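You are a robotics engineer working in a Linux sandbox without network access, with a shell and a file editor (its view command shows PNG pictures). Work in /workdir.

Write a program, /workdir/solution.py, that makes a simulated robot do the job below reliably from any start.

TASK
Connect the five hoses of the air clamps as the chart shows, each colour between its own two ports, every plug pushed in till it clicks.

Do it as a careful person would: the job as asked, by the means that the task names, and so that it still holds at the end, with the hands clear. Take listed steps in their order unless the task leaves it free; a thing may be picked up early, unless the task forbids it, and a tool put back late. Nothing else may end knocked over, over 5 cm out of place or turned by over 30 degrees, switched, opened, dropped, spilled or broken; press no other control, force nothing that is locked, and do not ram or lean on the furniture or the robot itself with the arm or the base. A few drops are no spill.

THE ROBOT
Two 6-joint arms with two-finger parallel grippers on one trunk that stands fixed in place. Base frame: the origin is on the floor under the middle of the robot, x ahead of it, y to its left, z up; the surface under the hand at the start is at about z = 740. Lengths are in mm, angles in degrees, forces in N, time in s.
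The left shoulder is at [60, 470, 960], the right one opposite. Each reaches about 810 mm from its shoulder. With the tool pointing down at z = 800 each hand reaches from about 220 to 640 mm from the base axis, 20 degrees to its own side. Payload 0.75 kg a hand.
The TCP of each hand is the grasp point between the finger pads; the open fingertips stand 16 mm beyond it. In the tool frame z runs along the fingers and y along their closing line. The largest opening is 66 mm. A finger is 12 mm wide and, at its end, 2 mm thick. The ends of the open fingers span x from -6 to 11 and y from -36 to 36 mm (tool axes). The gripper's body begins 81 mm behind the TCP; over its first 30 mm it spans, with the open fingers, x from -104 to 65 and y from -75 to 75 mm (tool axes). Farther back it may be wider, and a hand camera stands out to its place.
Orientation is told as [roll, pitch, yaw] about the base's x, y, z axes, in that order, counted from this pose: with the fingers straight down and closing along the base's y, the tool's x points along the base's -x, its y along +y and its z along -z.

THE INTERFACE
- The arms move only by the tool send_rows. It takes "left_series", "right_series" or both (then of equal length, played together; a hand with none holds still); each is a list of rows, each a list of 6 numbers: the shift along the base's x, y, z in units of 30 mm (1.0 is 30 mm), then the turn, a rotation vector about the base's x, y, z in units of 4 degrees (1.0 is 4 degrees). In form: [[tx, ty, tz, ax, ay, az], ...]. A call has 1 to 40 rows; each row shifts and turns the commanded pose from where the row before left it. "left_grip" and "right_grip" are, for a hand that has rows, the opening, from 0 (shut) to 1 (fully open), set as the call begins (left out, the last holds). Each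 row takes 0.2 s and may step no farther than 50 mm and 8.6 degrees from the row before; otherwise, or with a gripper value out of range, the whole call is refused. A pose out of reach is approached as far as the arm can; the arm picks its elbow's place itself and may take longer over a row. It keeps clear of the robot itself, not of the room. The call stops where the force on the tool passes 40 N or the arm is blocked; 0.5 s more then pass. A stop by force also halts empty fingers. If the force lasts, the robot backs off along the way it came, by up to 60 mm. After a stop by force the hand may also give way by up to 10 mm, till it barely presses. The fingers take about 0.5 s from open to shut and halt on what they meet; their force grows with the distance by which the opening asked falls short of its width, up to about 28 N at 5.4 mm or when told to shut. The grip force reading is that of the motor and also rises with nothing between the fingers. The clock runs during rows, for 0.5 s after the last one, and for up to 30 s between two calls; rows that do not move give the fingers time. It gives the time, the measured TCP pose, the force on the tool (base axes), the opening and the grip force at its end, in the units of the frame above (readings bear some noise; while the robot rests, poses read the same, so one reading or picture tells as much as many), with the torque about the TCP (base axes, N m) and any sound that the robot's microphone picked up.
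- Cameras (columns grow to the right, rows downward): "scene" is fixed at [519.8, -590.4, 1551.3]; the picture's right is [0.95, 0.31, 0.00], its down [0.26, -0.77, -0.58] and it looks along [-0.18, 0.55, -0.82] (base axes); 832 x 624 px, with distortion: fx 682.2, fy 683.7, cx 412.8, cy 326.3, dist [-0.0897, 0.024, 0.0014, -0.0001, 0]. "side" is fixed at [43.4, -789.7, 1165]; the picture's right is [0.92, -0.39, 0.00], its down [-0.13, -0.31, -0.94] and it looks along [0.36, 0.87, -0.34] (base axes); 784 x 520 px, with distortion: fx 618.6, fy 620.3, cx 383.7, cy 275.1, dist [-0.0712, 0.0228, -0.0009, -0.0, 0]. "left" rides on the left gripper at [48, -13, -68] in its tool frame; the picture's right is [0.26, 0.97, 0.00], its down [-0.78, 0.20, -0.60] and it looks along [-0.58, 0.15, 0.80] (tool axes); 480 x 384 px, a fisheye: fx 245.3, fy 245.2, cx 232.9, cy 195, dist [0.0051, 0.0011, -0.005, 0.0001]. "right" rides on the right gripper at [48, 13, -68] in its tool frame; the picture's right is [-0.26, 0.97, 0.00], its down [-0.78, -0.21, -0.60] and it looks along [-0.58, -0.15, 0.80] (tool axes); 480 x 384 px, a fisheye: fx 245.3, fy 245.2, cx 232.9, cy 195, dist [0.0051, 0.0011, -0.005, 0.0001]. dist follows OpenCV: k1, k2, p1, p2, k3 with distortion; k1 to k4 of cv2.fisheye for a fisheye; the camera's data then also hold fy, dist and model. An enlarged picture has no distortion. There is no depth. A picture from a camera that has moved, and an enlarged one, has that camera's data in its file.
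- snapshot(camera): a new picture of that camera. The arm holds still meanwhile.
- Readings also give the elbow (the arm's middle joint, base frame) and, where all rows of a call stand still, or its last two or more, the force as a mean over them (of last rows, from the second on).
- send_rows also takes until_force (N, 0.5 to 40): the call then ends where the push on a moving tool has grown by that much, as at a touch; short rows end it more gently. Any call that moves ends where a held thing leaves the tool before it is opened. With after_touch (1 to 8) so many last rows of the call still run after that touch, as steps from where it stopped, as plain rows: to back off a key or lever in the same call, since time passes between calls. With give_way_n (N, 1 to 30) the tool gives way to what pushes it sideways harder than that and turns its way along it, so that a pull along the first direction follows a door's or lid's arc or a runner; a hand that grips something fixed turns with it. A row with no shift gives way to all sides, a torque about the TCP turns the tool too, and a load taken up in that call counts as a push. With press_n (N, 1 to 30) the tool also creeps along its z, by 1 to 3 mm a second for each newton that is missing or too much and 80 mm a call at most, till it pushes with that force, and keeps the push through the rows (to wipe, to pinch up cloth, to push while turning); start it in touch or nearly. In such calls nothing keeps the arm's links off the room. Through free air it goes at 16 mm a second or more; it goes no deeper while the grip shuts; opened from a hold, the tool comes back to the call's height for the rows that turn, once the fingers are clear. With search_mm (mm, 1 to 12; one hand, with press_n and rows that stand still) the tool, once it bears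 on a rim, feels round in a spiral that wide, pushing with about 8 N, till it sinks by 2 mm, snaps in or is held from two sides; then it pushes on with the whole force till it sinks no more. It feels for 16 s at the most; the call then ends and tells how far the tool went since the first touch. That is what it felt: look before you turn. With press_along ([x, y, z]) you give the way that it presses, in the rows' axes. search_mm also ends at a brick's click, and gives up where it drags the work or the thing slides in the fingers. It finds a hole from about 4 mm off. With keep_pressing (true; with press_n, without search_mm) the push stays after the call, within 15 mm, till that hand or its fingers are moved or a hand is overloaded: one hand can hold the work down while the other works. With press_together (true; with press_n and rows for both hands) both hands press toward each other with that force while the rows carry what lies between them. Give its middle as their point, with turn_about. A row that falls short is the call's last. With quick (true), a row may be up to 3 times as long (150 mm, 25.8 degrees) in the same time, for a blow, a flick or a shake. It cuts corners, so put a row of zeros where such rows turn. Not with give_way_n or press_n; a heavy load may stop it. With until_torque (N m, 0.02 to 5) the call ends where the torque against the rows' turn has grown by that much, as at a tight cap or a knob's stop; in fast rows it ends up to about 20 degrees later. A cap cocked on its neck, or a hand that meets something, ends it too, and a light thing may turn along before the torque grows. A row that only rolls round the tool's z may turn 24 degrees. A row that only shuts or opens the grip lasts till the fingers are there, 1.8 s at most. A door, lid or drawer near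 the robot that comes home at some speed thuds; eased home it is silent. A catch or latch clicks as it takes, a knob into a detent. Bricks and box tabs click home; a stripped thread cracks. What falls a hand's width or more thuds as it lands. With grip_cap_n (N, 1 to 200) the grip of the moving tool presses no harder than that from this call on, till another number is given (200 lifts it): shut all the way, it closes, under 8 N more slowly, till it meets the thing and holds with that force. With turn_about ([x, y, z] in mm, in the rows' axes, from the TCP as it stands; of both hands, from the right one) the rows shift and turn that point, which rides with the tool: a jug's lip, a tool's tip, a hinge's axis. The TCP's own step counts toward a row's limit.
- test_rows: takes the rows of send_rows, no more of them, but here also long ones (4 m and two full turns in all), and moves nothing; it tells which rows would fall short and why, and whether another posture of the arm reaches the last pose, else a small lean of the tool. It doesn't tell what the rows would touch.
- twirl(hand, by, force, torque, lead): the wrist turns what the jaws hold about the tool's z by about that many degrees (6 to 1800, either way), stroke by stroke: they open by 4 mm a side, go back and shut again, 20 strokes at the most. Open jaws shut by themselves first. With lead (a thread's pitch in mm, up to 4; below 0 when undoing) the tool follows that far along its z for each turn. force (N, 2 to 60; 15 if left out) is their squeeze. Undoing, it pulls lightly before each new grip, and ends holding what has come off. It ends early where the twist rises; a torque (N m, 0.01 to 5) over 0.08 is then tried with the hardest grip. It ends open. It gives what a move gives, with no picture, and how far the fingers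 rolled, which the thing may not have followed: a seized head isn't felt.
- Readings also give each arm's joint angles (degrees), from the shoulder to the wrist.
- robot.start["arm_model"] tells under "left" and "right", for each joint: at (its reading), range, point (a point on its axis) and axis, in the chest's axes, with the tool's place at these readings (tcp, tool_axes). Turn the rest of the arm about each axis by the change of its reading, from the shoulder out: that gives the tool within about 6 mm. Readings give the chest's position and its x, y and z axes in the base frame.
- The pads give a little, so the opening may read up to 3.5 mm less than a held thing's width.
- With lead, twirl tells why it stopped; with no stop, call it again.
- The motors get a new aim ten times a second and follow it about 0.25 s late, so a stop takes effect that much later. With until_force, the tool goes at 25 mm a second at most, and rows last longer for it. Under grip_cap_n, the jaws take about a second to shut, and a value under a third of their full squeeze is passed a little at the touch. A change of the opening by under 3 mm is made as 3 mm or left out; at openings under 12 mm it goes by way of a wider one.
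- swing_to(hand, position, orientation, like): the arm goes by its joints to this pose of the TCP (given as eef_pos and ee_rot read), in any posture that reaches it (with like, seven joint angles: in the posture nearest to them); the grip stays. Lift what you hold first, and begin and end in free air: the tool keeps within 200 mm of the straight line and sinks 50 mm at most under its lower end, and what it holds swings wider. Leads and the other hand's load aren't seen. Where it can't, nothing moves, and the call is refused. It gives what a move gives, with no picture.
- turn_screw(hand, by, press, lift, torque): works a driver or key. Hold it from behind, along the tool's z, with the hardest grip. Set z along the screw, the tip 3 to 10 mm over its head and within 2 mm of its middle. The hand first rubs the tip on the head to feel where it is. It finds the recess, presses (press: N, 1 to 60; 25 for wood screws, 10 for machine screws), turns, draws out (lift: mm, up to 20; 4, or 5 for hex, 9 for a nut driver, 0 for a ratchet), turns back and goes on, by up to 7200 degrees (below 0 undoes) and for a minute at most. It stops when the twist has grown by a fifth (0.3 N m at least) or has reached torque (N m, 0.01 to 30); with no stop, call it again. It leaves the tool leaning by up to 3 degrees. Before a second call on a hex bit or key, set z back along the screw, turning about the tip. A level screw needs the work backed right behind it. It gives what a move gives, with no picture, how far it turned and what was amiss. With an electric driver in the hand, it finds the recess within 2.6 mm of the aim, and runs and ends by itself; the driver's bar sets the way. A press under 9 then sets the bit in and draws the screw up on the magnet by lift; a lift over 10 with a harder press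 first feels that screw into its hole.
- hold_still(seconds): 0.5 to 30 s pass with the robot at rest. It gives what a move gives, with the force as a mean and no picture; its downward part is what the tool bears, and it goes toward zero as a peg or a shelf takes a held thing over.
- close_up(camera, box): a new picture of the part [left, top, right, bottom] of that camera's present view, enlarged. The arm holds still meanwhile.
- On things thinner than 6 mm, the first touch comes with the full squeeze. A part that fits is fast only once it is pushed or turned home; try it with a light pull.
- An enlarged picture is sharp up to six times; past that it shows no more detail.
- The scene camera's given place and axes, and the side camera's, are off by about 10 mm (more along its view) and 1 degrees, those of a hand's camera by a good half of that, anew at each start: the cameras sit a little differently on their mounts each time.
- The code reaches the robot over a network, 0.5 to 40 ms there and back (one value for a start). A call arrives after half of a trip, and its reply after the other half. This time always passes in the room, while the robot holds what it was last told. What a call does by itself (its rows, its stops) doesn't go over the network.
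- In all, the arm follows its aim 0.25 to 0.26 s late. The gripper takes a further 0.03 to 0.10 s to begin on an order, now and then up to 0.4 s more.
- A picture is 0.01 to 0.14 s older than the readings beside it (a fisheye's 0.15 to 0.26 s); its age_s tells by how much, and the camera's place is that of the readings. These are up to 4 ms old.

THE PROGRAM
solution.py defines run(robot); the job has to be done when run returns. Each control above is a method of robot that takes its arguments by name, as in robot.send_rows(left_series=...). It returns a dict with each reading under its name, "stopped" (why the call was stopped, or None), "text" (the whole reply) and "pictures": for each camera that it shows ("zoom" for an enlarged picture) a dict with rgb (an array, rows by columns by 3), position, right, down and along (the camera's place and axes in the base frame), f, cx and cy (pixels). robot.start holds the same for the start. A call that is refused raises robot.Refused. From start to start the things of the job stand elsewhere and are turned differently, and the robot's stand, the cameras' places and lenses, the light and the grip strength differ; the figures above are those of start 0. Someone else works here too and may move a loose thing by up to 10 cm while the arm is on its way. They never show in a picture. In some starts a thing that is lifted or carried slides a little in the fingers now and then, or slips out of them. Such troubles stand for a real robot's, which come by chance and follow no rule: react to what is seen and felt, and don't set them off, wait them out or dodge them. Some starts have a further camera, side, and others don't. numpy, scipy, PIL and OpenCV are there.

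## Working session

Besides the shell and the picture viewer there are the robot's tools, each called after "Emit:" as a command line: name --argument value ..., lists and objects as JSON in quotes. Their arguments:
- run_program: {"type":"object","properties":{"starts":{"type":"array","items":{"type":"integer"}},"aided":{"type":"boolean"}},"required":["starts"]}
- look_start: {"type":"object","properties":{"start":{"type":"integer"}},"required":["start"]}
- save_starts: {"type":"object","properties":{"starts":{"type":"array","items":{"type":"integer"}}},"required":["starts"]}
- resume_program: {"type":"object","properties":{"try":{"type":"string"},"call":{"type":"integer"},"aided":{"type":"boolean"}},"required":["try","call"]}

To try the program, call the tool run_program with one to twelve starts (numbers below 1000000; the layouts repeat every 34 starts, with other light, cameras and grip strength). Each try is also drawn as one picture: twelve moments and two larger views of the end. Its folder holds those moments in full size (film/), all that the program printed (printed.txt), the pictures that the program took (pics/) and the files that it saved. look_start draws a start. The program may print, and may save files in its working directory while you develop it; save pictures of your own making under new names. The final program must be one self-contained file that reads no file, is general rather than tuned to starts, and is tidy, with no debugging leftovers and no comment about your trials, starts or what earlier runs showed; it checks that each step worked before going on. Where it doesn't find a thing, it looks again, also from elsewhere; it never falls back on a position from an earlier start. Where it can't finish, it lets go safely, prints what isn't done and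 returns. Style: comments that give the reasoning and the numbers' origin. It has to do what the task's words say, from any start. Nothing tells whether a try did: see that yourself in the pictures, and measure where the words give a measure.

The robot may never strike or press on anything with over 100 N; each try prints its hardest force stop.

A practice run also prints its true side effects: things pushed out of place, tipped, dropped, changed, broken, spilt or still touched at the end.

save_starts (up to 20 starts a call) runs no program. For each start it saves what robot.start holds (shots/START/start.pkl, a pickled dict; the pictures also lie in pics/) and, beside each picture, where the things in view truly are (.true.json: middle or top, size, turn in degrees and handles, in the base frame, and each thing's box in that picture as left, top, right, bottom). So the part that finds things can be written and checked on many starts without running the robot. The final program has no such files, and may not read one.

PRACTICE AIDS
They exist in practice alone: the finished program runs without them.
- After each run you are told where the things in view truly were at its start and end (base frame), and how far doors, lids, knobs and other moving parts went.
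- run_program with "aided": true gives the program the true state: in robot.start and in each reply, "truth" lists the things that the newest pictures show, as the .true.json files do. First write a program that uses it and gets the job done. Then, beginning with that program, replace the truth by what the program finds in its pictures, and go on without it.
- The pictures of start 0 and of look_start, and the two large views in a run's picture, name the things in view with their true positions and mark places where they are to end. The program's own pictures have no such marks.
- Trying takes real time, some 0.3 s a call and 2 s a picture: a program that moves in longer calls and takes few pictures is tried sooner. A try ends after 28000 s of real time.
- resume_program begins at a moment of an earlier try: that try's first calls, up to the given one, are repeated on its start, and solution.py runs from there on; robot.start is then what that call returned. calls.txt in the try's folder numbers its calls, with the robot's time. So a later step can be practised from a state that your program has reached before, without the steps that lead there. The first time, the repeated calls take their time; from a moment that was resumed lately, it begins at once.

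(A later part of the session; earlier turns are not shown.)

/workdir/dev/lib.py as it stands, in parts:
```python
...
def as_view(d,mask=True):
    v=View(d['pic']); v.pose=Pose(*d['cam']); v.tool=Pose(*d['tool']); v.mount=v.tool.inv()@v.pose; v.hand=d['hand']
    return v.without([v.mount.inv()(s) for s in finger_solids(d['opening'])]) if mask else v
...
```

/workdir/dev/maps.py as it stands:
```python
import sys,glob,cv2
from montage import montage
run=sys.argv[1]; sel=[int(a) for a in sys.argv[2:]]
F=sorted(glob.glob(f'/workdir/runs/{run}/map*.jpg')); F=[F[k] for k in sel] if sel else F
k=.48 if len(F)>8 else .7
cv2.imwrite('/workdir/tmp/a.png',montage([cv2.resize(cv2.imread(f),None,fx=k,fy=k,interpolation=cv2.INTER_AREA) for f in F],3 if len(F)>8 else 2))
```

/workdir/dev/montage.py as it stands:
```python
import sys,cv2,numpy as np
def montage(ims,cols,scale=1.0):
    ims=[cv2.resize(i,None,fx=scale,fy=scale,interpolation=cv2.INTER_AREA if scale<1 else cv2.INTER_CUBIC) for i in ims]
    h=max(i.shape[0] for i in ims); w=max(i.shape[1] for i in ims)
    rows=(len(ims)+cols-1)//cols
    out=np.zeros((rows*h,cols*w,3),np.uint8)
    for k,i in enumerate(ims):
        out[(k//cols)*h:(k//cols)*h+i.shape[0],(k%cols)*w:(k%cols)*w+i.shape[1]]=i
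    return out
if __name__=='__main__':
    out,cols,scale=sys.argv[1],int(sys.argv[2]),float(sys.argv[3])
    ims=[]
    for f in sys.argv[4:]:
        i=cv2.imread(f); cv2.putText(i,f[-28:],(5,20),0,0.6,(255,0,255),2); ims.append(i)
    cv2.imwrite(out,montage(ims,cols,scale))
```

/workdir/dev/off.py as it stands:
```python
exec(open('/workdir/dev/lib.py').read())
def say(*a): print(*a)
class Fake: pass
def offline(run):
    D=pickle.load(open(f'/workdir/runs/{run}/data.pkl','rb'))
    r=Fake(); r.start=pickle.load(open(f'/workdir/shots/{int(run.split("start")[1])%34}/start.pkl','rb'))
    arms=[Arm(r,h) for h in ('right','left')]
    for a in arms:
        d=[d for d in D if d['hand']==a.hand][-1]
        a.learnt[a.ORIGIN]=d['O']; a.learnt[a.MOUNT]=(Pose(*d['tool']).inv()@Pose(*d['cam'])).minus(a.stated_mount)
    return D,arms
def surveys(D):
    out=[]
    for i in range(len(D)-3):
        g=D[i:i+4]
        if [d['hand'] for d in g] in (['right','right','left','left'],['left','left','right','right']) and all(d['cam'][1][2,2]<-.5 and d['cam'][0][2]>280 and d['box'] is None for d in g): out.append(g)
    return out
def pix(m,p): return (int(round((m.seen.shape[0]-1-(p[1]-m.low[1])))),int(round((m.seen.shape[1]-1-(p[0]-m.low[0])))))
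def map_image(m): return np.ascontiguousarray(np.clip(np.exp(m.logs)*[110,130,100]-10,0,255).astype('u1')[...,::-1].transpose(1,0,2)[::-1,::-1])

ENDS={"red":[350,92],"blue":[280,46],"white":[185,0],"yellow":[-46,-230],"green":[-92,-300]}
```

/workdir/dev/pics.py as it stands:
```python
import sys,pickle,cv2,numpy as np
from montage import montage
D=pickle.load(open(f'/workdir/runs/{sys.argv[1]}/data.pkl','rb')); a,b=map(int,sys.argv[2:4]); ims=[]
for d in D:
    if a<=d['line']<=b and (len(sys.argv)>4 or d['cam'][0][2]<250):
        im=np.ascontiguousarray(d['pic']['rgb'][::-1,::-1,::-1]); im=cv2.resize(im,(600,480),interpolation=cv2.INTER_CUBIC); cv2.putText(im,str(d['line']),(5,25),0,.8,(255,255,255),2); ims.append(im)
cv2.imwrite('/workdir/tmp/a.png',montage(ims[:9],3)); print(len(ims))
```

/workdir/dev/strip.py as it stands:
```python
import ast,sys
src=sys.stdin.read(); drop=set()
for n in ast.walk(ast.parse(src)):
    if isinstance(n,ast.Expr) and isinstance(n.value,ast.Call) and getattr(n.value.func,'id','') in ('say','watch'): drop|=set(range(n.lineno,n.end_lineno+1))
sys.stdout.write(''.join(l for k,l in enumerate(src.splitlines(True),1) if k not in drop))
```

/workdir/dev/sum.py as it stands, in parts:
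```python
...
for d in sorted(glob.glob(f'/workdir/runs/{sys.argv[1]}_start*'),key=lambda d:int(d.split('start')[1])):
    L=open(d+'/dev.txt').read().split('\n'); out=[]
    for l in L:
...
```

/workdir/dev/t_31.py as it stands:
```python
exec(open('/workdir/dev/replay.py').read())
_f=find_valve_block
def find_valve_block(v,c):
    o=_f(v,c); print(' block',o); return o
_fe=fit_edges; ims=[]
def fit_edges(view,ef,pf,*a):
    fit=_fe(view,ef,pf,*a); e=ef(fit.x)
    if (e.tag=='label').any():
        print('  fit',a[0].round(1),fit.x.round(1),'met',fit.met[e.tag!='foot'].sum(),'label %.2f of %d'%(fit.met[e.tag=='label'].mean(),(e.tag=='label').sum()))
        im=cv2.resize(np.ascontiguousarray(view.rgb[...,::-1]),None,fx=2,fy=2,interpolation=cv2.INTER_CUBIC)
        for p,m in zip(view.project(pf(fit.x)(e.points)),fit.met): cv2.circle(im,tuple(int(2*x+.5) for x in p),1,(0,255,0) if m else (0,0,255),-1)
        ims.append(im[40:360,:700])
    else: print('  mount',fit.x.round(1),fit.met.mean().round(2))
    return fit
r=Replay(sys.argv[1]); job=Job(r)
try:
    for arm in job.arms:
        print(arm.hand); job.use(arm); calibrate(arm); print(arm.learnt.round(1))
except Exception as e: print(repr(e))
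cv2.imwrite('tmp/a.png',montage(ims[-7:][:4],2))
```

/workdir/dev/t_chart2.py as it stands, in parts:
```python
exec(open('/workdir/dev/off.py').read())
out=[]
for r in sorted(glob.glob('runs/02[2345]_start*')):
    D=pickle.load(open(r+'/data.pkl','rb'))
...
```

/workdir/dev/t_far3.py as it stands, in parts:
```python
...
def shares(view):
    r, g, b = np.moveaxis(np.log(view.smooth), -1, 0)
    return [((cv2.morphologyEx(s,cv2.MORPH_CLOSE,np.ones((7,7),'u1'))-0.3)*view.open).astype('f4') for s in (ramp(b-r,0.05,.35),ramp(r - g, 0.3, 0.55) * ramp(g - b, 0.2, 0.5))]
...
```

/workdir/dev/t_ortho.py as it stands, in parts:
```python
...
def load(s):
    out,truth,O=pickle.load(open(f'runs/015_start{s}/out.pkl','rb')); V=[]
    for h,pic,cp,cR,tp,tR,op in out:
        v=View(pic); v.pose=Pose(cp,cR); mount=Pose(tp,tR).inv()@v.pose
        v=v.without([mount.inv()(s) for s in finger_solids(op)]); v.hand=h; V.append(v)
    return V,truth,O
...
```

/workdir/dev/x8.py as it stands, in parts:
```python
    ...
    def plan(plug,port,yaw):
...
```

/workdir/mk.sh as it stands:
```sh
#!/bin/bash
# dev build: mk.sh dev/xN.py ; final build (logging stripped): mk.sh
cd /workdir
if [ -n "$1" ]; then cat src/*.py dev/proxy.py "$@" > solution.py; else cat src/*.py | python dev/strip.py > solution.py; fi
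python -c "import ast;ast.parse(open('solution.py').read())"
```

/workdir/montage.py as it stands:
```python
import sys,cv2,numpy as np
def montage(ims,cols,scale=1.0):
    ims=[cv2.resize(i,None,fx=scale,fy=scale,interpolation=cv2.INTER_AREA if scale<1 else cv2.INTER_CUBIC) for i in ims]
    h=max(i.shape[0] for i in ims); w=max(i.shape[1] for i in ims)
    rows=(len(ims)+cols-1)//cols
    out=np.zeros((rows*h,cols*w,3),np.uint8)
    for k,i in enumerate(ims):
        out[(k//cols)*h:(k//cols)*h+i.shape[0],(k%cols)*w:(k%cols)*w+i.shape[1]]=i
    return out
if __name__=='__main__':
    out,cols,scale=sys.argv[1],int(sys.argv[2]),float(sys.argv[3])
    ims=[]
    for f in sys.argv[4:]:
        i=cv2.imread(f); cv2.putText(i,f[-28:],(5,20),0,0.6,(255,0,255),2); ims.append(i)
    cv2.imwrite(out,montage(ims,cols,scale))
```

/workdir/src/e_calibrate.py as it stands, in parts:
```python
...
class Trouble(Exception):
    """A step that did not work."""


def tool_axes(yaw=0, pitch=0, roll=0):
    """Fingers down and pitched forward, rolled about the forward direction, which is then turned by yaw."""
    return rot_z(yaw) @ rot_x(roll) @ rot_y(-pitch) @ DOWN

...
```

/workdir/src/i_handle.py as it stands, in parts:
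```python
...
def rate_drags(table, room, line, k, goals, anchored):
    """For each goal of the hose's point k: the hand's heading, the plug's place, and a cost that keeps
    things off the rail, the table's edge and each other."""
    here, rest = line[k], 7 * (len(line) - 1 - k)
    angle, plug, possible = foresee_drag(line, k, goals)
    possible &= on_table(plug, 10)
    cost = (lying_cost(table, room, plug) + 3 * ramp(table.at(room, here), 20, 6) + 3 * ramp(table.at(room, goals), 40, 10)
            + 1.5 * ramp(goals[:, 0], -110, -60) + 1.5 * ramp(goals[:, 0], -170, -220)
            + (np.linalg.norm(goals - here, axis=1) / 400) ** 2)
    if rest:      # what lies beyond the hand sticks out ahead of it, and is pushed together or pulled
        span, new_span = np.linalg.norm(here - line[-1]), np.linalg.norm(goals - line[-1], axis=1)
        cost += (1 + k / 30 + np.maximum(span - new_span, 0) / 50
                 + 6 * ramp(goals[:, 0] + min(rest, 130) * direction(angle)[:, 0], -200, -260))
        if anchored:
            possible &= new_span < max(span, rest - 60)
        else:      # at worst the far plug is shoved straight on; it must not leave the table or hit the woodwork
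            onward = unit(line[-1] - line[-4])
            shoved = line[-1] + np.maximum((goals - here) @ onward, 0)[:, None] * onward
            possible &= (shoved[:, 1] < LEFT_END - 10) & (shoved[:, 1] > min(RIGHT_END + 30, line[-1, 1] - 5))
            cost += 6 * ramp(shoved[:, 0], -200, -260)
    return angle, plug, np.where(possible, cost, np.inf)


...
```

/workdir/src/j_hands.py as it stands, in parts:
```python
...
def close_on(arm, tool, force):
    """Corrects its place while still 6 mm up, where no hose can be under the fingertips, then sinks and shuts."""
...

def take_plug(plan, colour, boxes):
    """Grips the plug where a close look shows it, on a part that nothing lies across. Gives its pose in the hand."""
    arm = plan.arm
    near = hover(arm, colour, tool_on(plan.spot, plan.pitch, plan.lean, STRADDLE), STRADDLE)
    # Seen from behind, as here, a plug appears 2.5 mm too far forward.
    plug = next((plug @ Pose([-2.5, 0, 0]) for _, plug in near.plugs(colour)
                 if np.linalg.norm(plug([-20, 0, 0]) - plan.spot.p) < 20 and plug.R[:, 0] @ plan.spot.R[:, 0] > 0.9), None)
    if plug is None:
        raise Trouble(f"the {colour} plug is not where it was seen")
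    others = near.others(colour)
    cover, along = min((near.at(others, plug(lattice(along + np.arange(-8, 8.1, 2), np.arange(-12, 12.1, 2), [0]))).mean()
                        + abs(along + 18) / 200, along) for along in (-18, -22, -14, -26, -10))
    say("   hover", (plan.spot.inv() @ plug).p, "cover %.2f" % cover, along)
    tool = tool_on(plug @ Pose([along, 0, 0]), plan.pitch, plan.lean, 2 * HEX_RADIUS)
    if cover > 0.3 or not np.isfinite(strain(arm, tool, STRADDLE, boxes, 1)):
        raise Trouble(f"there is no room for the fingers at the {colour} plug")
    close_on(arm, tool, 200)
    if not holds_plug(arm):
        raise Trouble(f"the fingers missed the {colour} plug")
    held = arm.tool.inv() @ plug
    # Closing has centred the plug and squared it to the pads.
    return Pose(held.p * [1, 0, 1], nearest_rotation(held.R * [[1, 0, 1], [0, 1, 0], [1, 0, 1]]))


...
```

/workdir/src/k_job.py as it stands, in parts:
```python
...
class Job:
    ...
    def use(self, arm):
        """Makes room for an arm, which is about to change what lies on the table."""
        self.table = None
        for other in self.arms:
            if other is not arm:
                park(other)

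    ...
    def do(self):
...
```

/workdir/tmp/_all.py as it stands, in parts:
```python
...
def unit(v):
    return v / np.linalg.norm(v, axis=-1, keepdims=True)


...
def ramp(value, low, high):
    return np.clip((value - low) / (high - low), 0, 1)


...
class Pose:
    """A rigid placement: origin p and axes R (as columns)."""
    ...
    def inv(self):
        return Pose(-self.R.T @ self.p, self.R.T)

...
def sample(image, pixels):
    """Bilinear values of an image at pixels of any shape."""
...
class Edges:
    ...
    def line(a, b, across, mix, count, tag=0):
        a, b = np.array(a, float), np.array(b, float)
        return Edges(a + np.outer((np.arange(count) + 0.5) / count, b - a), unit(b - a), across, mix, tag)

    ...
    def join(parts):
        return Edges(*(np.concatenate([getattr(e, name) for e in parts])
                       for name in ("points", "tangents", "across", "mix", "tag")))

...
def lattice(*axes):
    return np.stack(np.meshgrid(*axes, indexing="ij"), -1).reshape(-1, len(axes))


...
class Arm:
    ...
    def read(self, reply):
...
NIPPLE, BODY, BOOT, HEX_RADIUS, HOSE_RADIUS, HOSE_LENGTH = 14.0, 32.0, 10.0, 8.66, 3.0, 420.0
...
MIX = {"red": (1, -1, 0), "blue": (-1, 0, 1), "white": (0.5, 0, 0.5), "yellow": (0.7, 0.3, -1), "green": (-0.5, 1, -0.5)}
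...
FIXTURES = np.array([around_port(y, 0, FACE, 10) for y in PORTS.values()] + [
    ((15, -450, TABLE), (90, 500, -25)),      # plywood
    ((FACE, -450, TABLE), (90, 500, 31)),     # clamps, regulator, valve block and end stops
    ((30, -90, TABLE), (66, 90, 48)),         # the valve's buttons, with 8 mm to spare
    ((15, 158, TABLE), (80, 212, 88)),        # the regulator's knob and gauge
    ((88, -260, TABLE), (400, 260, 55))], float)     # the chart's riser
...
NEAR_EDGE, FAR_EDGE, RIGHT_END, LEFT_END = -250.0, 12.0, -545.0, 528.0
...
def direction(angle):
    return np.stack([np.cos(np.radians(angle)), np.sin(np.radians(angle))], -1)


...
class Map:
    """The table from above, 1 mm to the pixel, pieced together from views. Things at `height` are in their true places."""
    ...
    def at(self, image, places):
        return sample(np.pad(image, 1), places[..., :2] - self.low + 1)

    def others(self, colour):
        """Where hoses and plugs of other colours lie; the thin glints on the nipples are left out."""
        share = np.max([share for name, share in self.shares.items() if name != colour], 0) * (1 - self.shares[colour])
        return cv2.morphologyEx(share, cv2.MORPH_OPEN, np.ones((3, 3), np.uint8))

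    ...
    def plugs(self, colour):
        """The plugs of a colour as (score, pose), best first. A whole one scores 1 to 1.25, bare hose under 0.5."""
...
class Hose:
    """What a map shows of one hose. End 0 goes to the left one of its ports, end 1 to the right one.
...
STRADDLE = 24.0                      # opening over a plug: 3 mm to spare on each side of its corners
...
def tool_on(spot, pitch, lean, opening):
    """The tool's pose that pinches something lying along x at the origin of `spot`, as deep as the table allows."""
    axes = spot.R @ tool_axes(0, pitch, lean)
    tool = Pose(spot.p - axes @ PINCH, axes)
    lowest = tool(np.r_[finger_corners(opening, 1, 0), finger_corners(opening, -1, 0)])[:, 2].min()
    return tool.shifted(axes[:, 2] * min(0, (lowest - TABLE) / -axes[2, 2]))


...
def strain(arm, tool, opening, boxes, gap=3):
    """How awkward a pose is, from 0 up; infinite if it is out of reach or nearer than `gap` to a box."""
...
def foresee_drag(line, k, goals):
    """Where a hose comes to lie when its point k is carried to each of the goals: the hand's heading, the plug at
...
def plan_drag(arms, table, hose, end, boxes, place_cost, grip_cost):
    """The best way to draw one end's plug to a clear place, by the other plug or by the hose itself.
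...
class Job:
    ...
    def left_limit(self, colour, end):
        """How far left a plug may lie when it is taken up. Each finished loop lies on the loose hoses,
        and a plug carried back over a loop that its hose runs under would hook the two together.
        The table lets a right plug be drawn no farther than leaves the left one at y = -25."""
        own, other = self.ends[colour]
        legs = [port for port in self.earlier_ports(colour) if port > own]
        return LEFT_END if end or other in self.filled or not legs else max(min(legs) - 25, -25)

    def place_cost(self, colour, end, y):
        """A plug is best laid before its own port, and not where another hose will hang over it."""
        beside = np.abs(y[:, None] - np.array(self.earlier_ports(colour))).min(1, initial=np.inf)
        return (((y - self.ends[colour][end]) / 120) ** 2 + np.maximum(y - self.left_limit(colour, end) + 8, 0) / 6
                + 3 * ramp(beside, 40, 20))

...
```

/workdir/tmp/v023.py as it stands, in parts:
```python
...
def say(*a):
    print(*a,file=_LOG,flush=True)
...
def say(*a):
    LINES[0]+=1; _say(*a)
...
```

View /workdir/tmp/a.png

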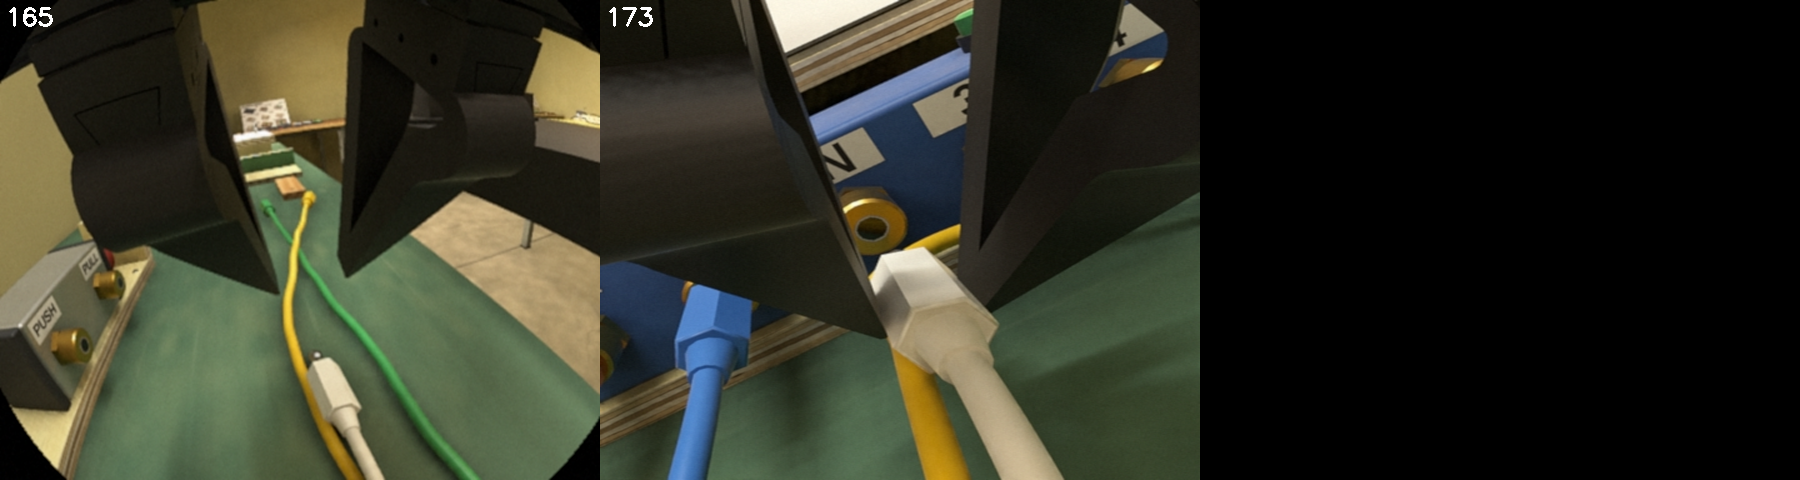

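```bash
cd /workdir && cat > dev/t_cover.py <<'E'
exec(open('/workdir/dev/off.py').read())
import re
out=[]
for r in sorted(glob.glob('runs/02[2345]_start*')):
    D=pickle.load(open(r+'/data.pkl','rb')); L=open(r+'/dev.txt').read().split('\n')
    for i,l in enumerate(L):
        if l.startswith('   hover [') :
            d=[d for d in D if d['line']==i][-1]; act=L[i-1]; colour=act.split()[1]
            spot=np.array(act[act.index('[')+1:act.index(']')].split(),float); v=as_view(d)
            near=Map([v],spot-90,spot+90); P=[p@Pose([-2.5,0,0]) for _,p in near.plugs(colour)]
            plug=min(P,key=lambda p:np.linalg.norm(p([-20,0,0])[:2]-spot)); o=near.others(colour); along=int(l.split()[-1])
            g=near.at(o,plug(lattice(along+np.arange(-8,8.1,2),np.arange(-14,14.1,1),[0]))).reshape(9,-1)
            if g.mean()>.015:
                nxt=[x for x in L[i+1:i+40] if x.startswith(('TROUBLE','MAP','   RESULT'))][0].split()
                im=cv2.resize(np.clip(np.exp(sample(near.logs,plug(lattice(np.arange(25,-60,-1.),np.arange(35,-35,-1.),[0]))[:,:2]-near.low).reshape(85,70,3))*[110,130,100]-10,0,255).astype('u1')[...,::-1],None,fx=2,fy=2,interpolation=cv2.INTER_CUBIC)
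                for y in (-12,12): cv2.line(im,(2*(35-y),2*(25-along-6)),(2*(35-y),2*(25-along+6)),(0,0,0),1)
                out.append((g[:,2:-2].mean(),g.mean(0).max(),r.split('start')[1],nxt[0][0]+('X' if nxt[-1]=='False' else ''),L[i+2].split()[-1][:4] if 'opening' in L[i+2] else '',im))
            else: out.append((0,0))
print(len(out)); out=sorted([o for o in out if len(o)>2],key=lambda o:-o[0]); print(len(out))
ims=[]
for c,m,r,n,op,im in out[:44]:
    cv2.putText(im,f'{r} {c:.2f} {m:.2f}',(2,12),0,.42,(255,255,255)); cv2.putText(im,f'{n} {op}',(2,165),0,.45,(255,255,255)); ims.append(im)
cv2.imwrite('tmp/a.png',montage(ims,11))
E
python dev/t_cover.py
```

```text
355
74
```

View /workdir/tmp/a.png

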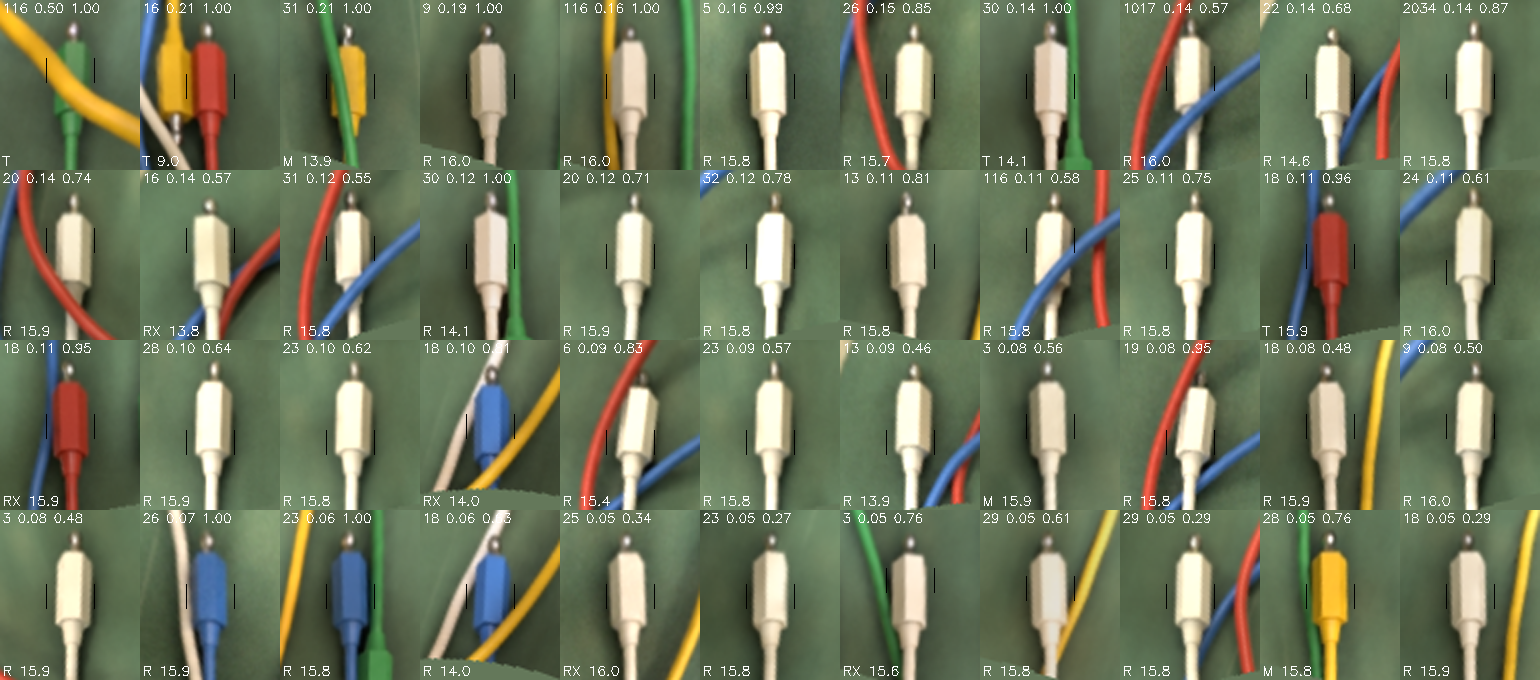

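```bash
cd /workdir && python - <<'E'
s=open('dev/t_cover.py').read()
s=s.replace("                out.append((g[:,2:-2].mean(),g.mean(0).max(),","""                ac=np.abs(np.arange(-14,14.1,1)); prof=g.mean(0); PR.append((r.split('start')[1],colour,prof,{c:near.at(near.shares[c],plug(lattice(along+np.arange(-8,8.1,2),np.arange(-14,14.1,1),[0]))).mean() for c in MIX if c!=colour}))
                out.append((prof[(ac>=10)&(ac<=12)].max(),prof[ac<=6].mean(),""").replace("out=[]","out=[]; PR=[]")
s+="""
for r,c,p,k in PR:
    if r in ('9','5','2034') and p.max()>.6: print(r,c,max(k,key=k.get),(p*9).round().astype(int))
"""
open('dev/t_cover.py','w').write(s)
E
python dev/t_cover.py
```

```text
355
74
5 white yellow [0 0 0 0 0 0 0 0 0 0 0 0 0 0 0 0 0 0 0 1 6 9 9 9 4 0 0 0 0]
9 white yellow [0 0 0 0 0 0 0 0 0 0 0 0 0 0 0 0 0 0 0 3 8 9 9 9 4 0 0 0 0]
2034 white yellow [0 0 0 0 1 6 8 8 7 1 0 0 0 0 0 0 0 0 0 0 0 0 0 0 0 0 0 0 0]
```

View /workdir/tmp/a.png

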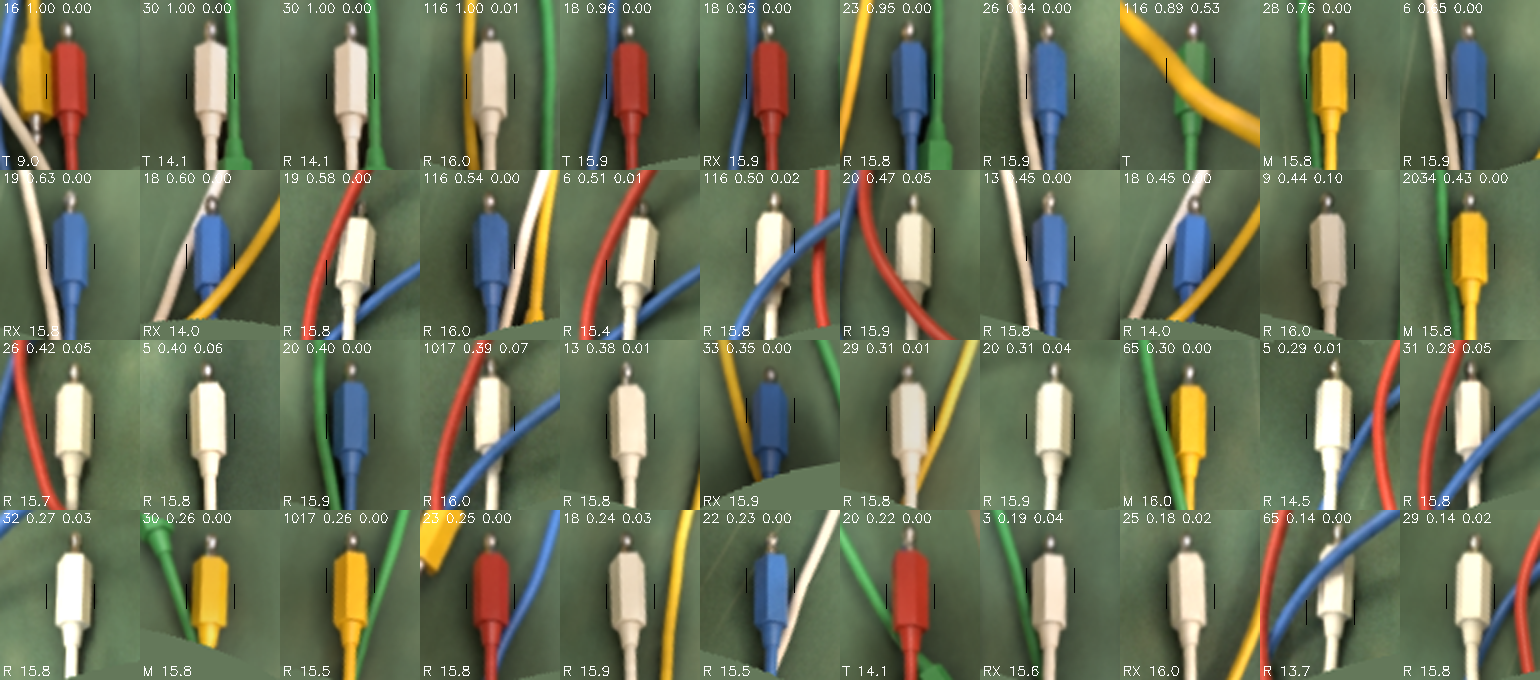

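```bash
cd /workdir && sed -n '262,280p' runs/025_start116/dev.txt | cut -c1-150 | sed 's/  */ /g'; python dev/pics.py 025_start116 262 272 all; ls runs/025_start116/ runs/025_start116/film | head -40 | tr '\n' ' '
```

```text
MAP 19 yellow 1 [None, None] calls 545
DRAG yellow 1 right hose [-236.96 -342.93] -> [-165. -315.] lean 0 0 cost 3.7
 hover hose -4.0 0.85
 at [-0.94 -1.3 1.67 -0.11 0.05 -0.21]
 opening 4.9
 stage lag 1.8 [-1. 0. -5.9] 4.9 None
 stage lag 1.6 [-6.3 -4.7 0.6] 4.9 None
 stage lag 1.5 [0.6 1.2 3.4] 4.9 None
MAP 20 yellow 1 [None, None] calls 565
DRAG yellow 1 left hose [-228.56 -131.29] -> [-90. 9.] lean 15 -15 cost 10.5
 hover hose 3.5 0.91
 at [ 0.84 0.05 3.71 -0.24 -0.19 -0.04]
 opening 4.1
 stage lag 4.1 [ 2.1 -3.9 -5.7] 4.1 None
 stage lag 4.3 [ 7.8 -12.3 -4.4] 4.1 None
 stage lag 2.9 [ 6. -9.5 -3.5] 4.1 None
 stage lag 1.3 [-0.6 0.1 -4.2] 4.1 None
 stage lag 3.2 [ 1.7 -1.8 3.9] 4.1 None
MAP 21 yellow 1 [None, None] calls 589
6
runs/025_start116/: calls.txt data.pkl dev.txt film film.png log.pkl map00.jpg map01.jpg map02.jpg map03.jpg map04.jpg map05.jpg map06.jpg map07.jpg map08.jpg map09.jpg map10.jpg map11.jpg map12.jpg map13.jpg map14.jpg map15.jpg map16.jpg map17.jpg map18.jpg map19.jpg map20.jpg map21.jpg map22.jpg map23.jpg map24.jpg map25.jpg map26.jpg map27.jpg map28.jpg map29.jpg map30.jpg map31.jpg map32.jpg 
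```

View /workdir/tmp/a.png

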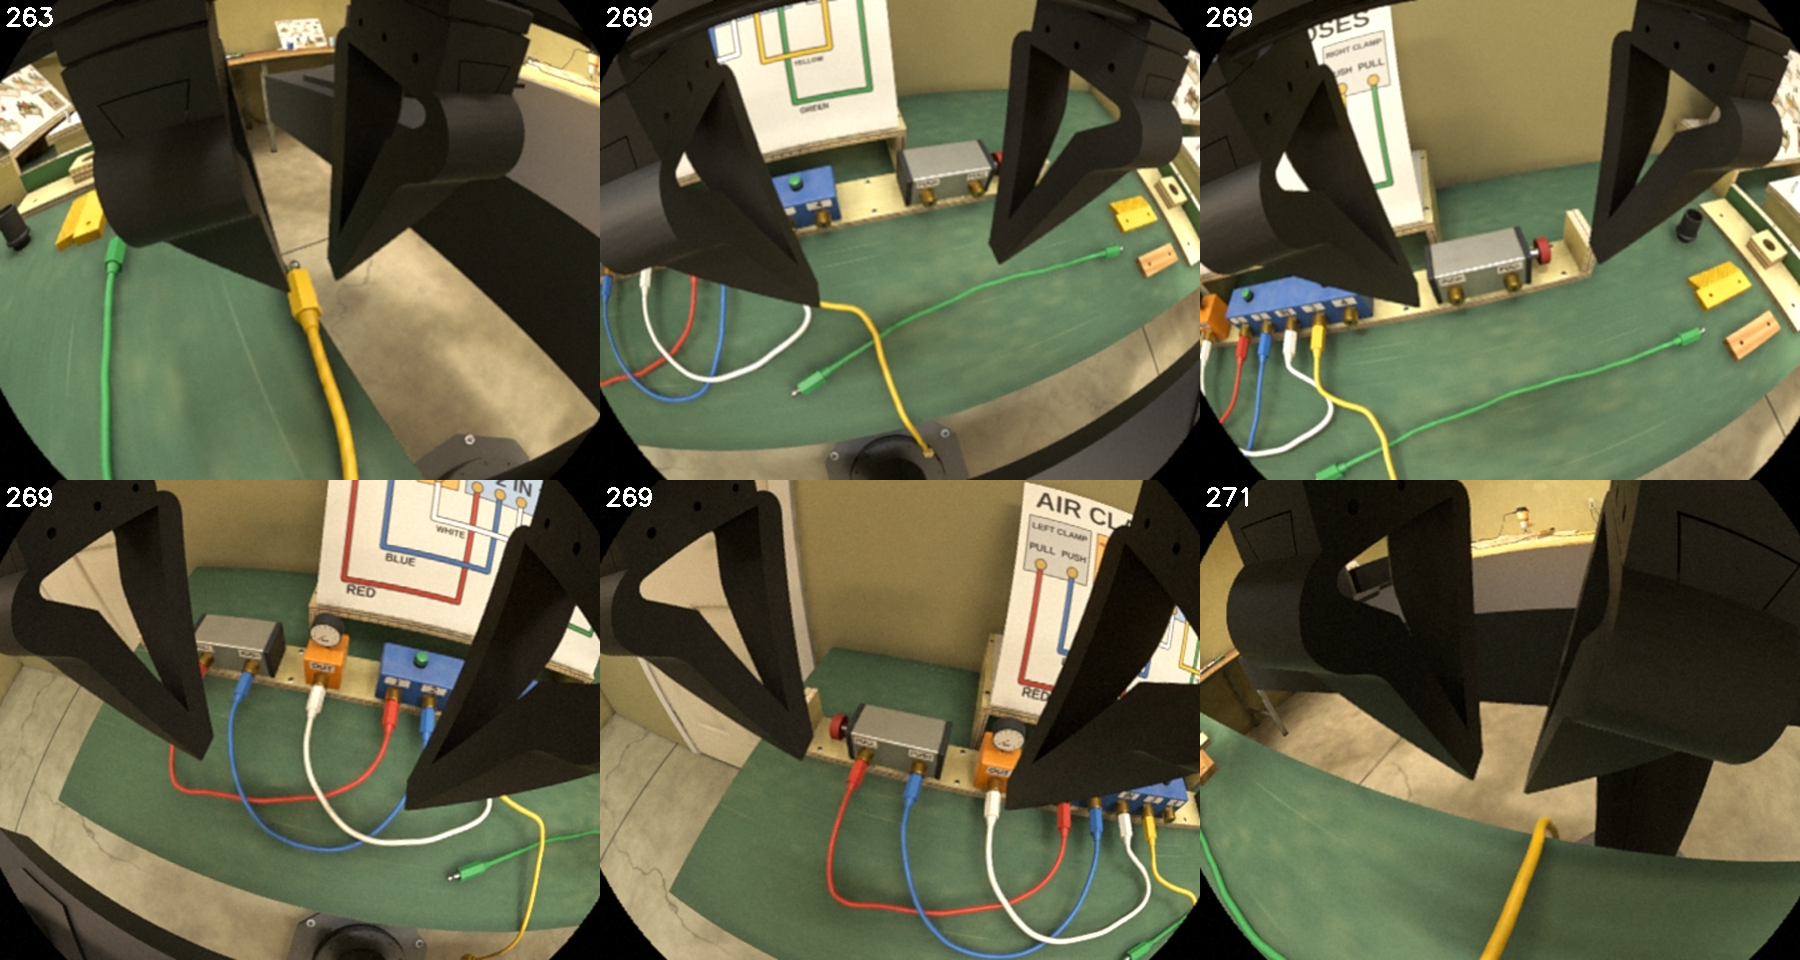

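```bash
cd /workdir && python - <<'E'
s=open('src/j_hands.py').read()
a=s.index("    others = near.others(colour)"); b=s.index("    close_on(arm, tool, 200)\n    if not holds_plug")
s=s[:a]+'''    others = near.others(colour)
    cover, along = min((crowding(near, others, plug @ Pose([along, 0, 0])) + abs(along + 18) / 80, along)
                       for along in (-18, -22, -14, -26, -10))
    say("   hover", (plan.spot.inv() @ plug).p, "cover %.2f" % cover, along)
    tool = tool_on(plug @ Pose([along, 0, 0]), plan.pitch, plan.lean, 2 * HEX_RADIUS)
    if cover > 0.7 or not np.isfinite(strain(arm, tool, STRADDLE, boxes, 1)):
        raise NoRoom(f"there is no room for the fingers at the {colour} plug")
'''+s[b:]
s=s.replace('''def take_plug(plan''','''def crowding(near, others, spot):
    """How much another hose is in the fingers' way at a spot on a plug, 1 if it lies on it or right along it.
    One that is tucked in beside the plug would be pinched with it, and the opening would not show that."""
    across = np.arange(-12, 12.1)
    lines = near.at(others, spot(lattice(np.arange(-8, 8.1, 2), across, [0]))).reshape(-1, len(across)).mean(0)
    return max(lines[np.abs(across) > HEX_RADIUS + 1].max(), 2.5 * lines.mean())


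def take_plug(plan''')
open('src/j_hands.py','w').write(s)
s=open('src/e_calibrate.py').read()
s=s.replace('''    """A step that did not work."""
''','''    """A step that did not work."""


class NoRoom(Trouble):
    """A grip that will not work as long as things lie as they do."""
''')
open('src/e_calibrate.py','w').write(s)
s=open('src/k_job.py').read()
s=s.replace('''                self.table = None
                print(f"Looking again''','''                self.table = None
                if isinstance(trouble, NoRoom):      # counts as two tries, which rules that grip out
                    self.tried.append(self.tried[-1])
                print(f"Looking again''')
open('src/k_job.py','w').write(s)
E
grep 'DRAG' runs/025_start31/dev.txt runs/025_start1017/dev.txt | cut -c1-150 | sed 's/  */ /g'; python dev/maps.py 025_start31 0 1 3 5
```

```text
runs/025_start31/dev.txt:DRAG green 0 right hose [-121.24 -240.29] -> [-165. -447.] lean 0 0 cost 5.4
runs/025_start31/dev.txt:DRAG yellow 0 right plug [-166.54 -306.4 ] -> [ -90. -507.] lean 0 0 cost 4.4
runs/025_start31/dev.txt:DRAG white 0 left hose [-14.91 189.44] -> [-150. 177.] lean -25 25 cost 5.2
runs/025_start31/dev.txt:DRAG blue 0 left hose [-58.09 359.42] -> [-90. 261.] lean 0 0 cost 3.8
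runs/025_start1017/dev.txt:DRAG green 0 right hose [-121.52 -241.41] -> [-165. -447.] lean 0 0 cost 5.4
runs/025_start1017/dev.txt:DRAG yellow 0 right plug [-165.25 -304.59] -> [-105. -507.] lean 0 0 cost 4.0
runs/025_start1017/dev.txt:DRAG yellow 0 right hose [-152.36 -189.92] -> [-105. -399.] lean 0 0 cost 5.1
runs/025_start1017/dev.txt:DRAG white 0 left hose [-12.58 186.47] -> [-150. 177.] lean -25 25 cost 5.7
runs/025_start1017/dev.txt:DRAG blue 0 left hose [-57.9 356.37] -> [-90. 261.] lean 0 0 cost 3.7
```

View /workdir/tmp/a.png

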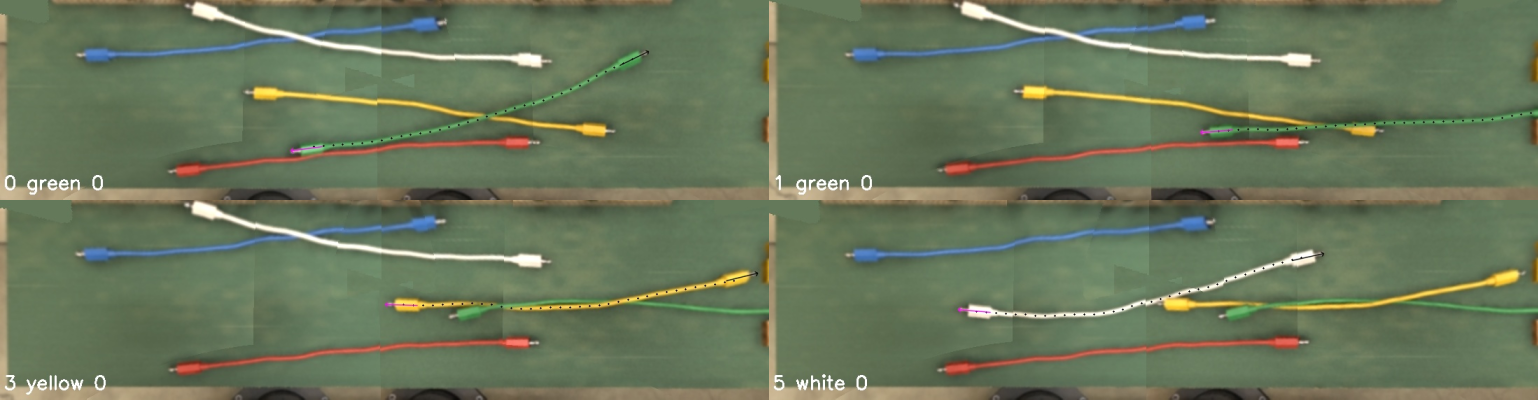

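```bash
cd /workdir && python - <<'E'
s=open('src/i_handle.py').read()
a=s.index("        else:      # at worst the far plug"); b=s.index("            cost += 6 * ramp(shoved")
s=s[:a]+'''        else:      # the far plug is shoved straight on or swung along; it must not leave the table or hit the woodwork
            onward = unit(line[-1] - line[-4])
            shoved = line[-1] + np.maximum((goals - here) @ onward, 0)[:, None] * onward
            for y in (shoved[:, 1], goals[:, 1] + span * direction(angle)[:, 1]):
                possible &= (y < max(LEFT_END - 10, line[-1, 1] + 5)) & (y > min(RIGHT_END + 30, line[-1, 1] - 5))
'''+s[b:]
open('src/i_handle.py','w').write(s)
E
cat dev/t_drag.py | cut -c1-220
```

```text
exec(open('/workdir/dev/off.py').read())
import time
ims=[]
job=Job.__new__(Job); job.ends=ENDS; job.filled=set()
for s in range(1,13):
    D,arms=offline(f'019_start{s}'); S=surveys(D)
    m=Map([as_view(d) for d in S[0]]); im=map_image(m); out=[]
    for c in list(ENDS)[:0:-1]:
        h=Hose(m,c,ENDS[c],set()); x,y=h.line[0]
        if y<job.left_limit(c,0)+20 and x<-45: continue
        t=time.time(); p=plan_drag(arms,m,h,0,FIXTURES,lambda y:job.place_cost(c,0,y),lambda s:0)
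        k=np.linalg.norm(h.line-p.spot.p[:2],axis=1).argmin(); k=len(h.line)-1 if p.by_plug else k
        plug=foresee_drag(h.line,k,p.goal.p[None,:2])[1][0]
        col=dict(green=(0,255,0),yellow=(0,255,255),white=(255,255,255),blue=(255,100,0))[c]
        cv2.arrowedLine(im,pix(m,p.spot.p),pix(m,p.goal.p),(255,0,255),2,tipLength=.08); cv2.circle(im,pix(m,plug),12,col,3); cv2.circle(im,pix(m,plug),15,(0,0,0),1)
        out.append(f'{c[0]} {p.arm.hand[0]} k{k} l{p.lean}/{p.roll} c{p.cost:.1f} {time.time()-t:.0f}s')
    print(s,' | '.join(out)); cv2.putText(im,str(s),(5,270),0,1,(255,255,255),2); ims.append(cv2.resize(im,None,fx=.48,fy=.48,interpolation=cv2.INTER_AREA))
cv2.imwrite('tmp/a.png',montage(ims,3))
```

```bash
cd /workdir && cat > dev/t_drag2.py <<'E'
exec(open('/workdir/dev/off.py').read())
from multiprocessing import Pool
job=Job.__new__(Job); job.ends=ENDS; job.filled=set()
runs={int(r.split('start')[1])%34:r[5:] for r in sorted(glob.glob('runs/019_start*')+glob.glob('runs/02[2345]_start*')) if '3053' not in r and r!='runs/024_start31'}
def one(s):
    D,arms=offline(runs[s]); S=surveys(D)
    m=Map([as_view(d) for d in S[0]]); out=[]
    for c in ('green','yellow'):
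        h=Hose(m,c,ENDS[c],set()); x,y=h.line[0]
        if y<job.left_limit(c,0)+20 and x<-45: continue
        p=plan_drag(arms,m,h,0,FIXTURES,lambda y:job.place_cost(c,0,y),lambda s:0)
        if p is None: out.append(c+' NONE'); continue
        k=np.linalg.norm(h.line-p.spot.p[:2],axis=1).argmin(); k=len(h.line)-1 if p.by_plug else k
        plug=foresee_drag(h.line,k,p.goal.p[None,:2])[1][0]
        out.append(f'{c[0]} k{k} c{p.cost:.0f} y{y:.0f}>{plug[1]:.0f}')
    return f'{s}: '+', '.join(out)
cv2.setNumThreads(1)
with Pool(2) as p: print(' | '.join(p.map(one,sorted(runs))))
E
time python dev/t_drag2.py
```

```text
1: g k68 c8 y131>-40, y k68 c3 y150>-38 | 2: g k68 c8 y75>-38, y k68 c1 y182>-35 | 3: g k68 c9 y126>-31, y k15 c9 y148>-50 | 4: g k68 c5 y187>-38, y k68 c3 y219>-33 | 5: g k68 c10 y171>-29, y k68 c3 y244>-34 | 6: g k68 c5 y68>-34, y k68 c7 y165>-47 | 7: g k68 c7 y145>-27, y k68 c2 y175>-32 | 8: g k68 c12 y95>-36, y k68 c2 y232>-34 | 9: g k68 c8 y95>-31, y k33 c13 y157>-41 | 10: g k68 c6 y47>-48, y k68 c0 y110>-35 | 11: g k68 c8 y154>-47, y k68 c4 y250>-33 | 12: g k68 c6 y205>-35, y k68 c2 y116>-39 | 13: g k68 c5 y243>-38, y k68 c2 y325>-31 | 14: g k68 c4 y235>-34, y k68 c3 y132>-37 | 16: g k68 c9 y248>-31, y k68 c3 y165>-39 | 17: g k68 c8 y170>-39, y k68 c1 y262>-33 | 18: g k68 c5 y88>-36, y k29 c13 y177>-41 | 19: g k68 c7 y155>-40, y k68 c3 y258>-36 | 20: g k68 c11 y101>-31, y k68 c0 y111>-35 | 22: g k68 c7 y203>-36, y k68 c2 y242>-33 | 23: g k68 c5 y90>-38, y k68 c1 y117>-34 | 24: g k68 c7 y252>-32, y k55 c4 y242>-38 | 25: g k68 c8 y244>-39, y k68 c4 y152>-42 | 26: g k68 c7 y225>-34, y k68 c2 y210>-35 | 28: g k68 c4 y83>-42, y k68 c3 y150>-34 | 29: g k68 c7 y129>-40, y k68 c2 y216>-35 | 30: g k68 c7 y42>-28, y k68 c0 y117>-38 | 31: g k68 c7 y93>-38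, y k68 c1 y160>-34 | 32: g k68 c6 y55>-35, y k68 c3 y109>-41 | 33: g k68 c7 y191>-39, y k68 c3 y180>-35
real	0m17.566s
user	0m30.958s
sys	0m1.707s
```

```bash
cd /workdir && sed -i 's/find_valve_block/find_rail/g' dev/t_31.py && sed -i "s/^_f=find_rail/def say(*a): pass\n_f=find_rail/" dev/t_31.py && for r in 025_start116 025_start65 025_start2034; do python dev/t_31.py $r 2>&1 | grep -o 'label [0-9.]*\|^left\|^right\|Error.*' | tr '\n' ' ' | sed 's/label //g'; echo; done; ./mk.sh dev/x9.py
```

```text
right 0.82 0.91 1.00 1.00 0.98 1.00 0.99 left 0.99 0.98 0.99 1.00 0.99 1.00 1.00 
right 0.96 0.98 1.00 1.00 0.98 1.00 0.99 left 0.92 0.99 1.00 0.95 1.00 1.00 
right 0.97 1.00 0.98 1.00 1.00 1.00 1.00 left 0.97 0.99 1.00 1.00 0.94 1.00 1.00 
```

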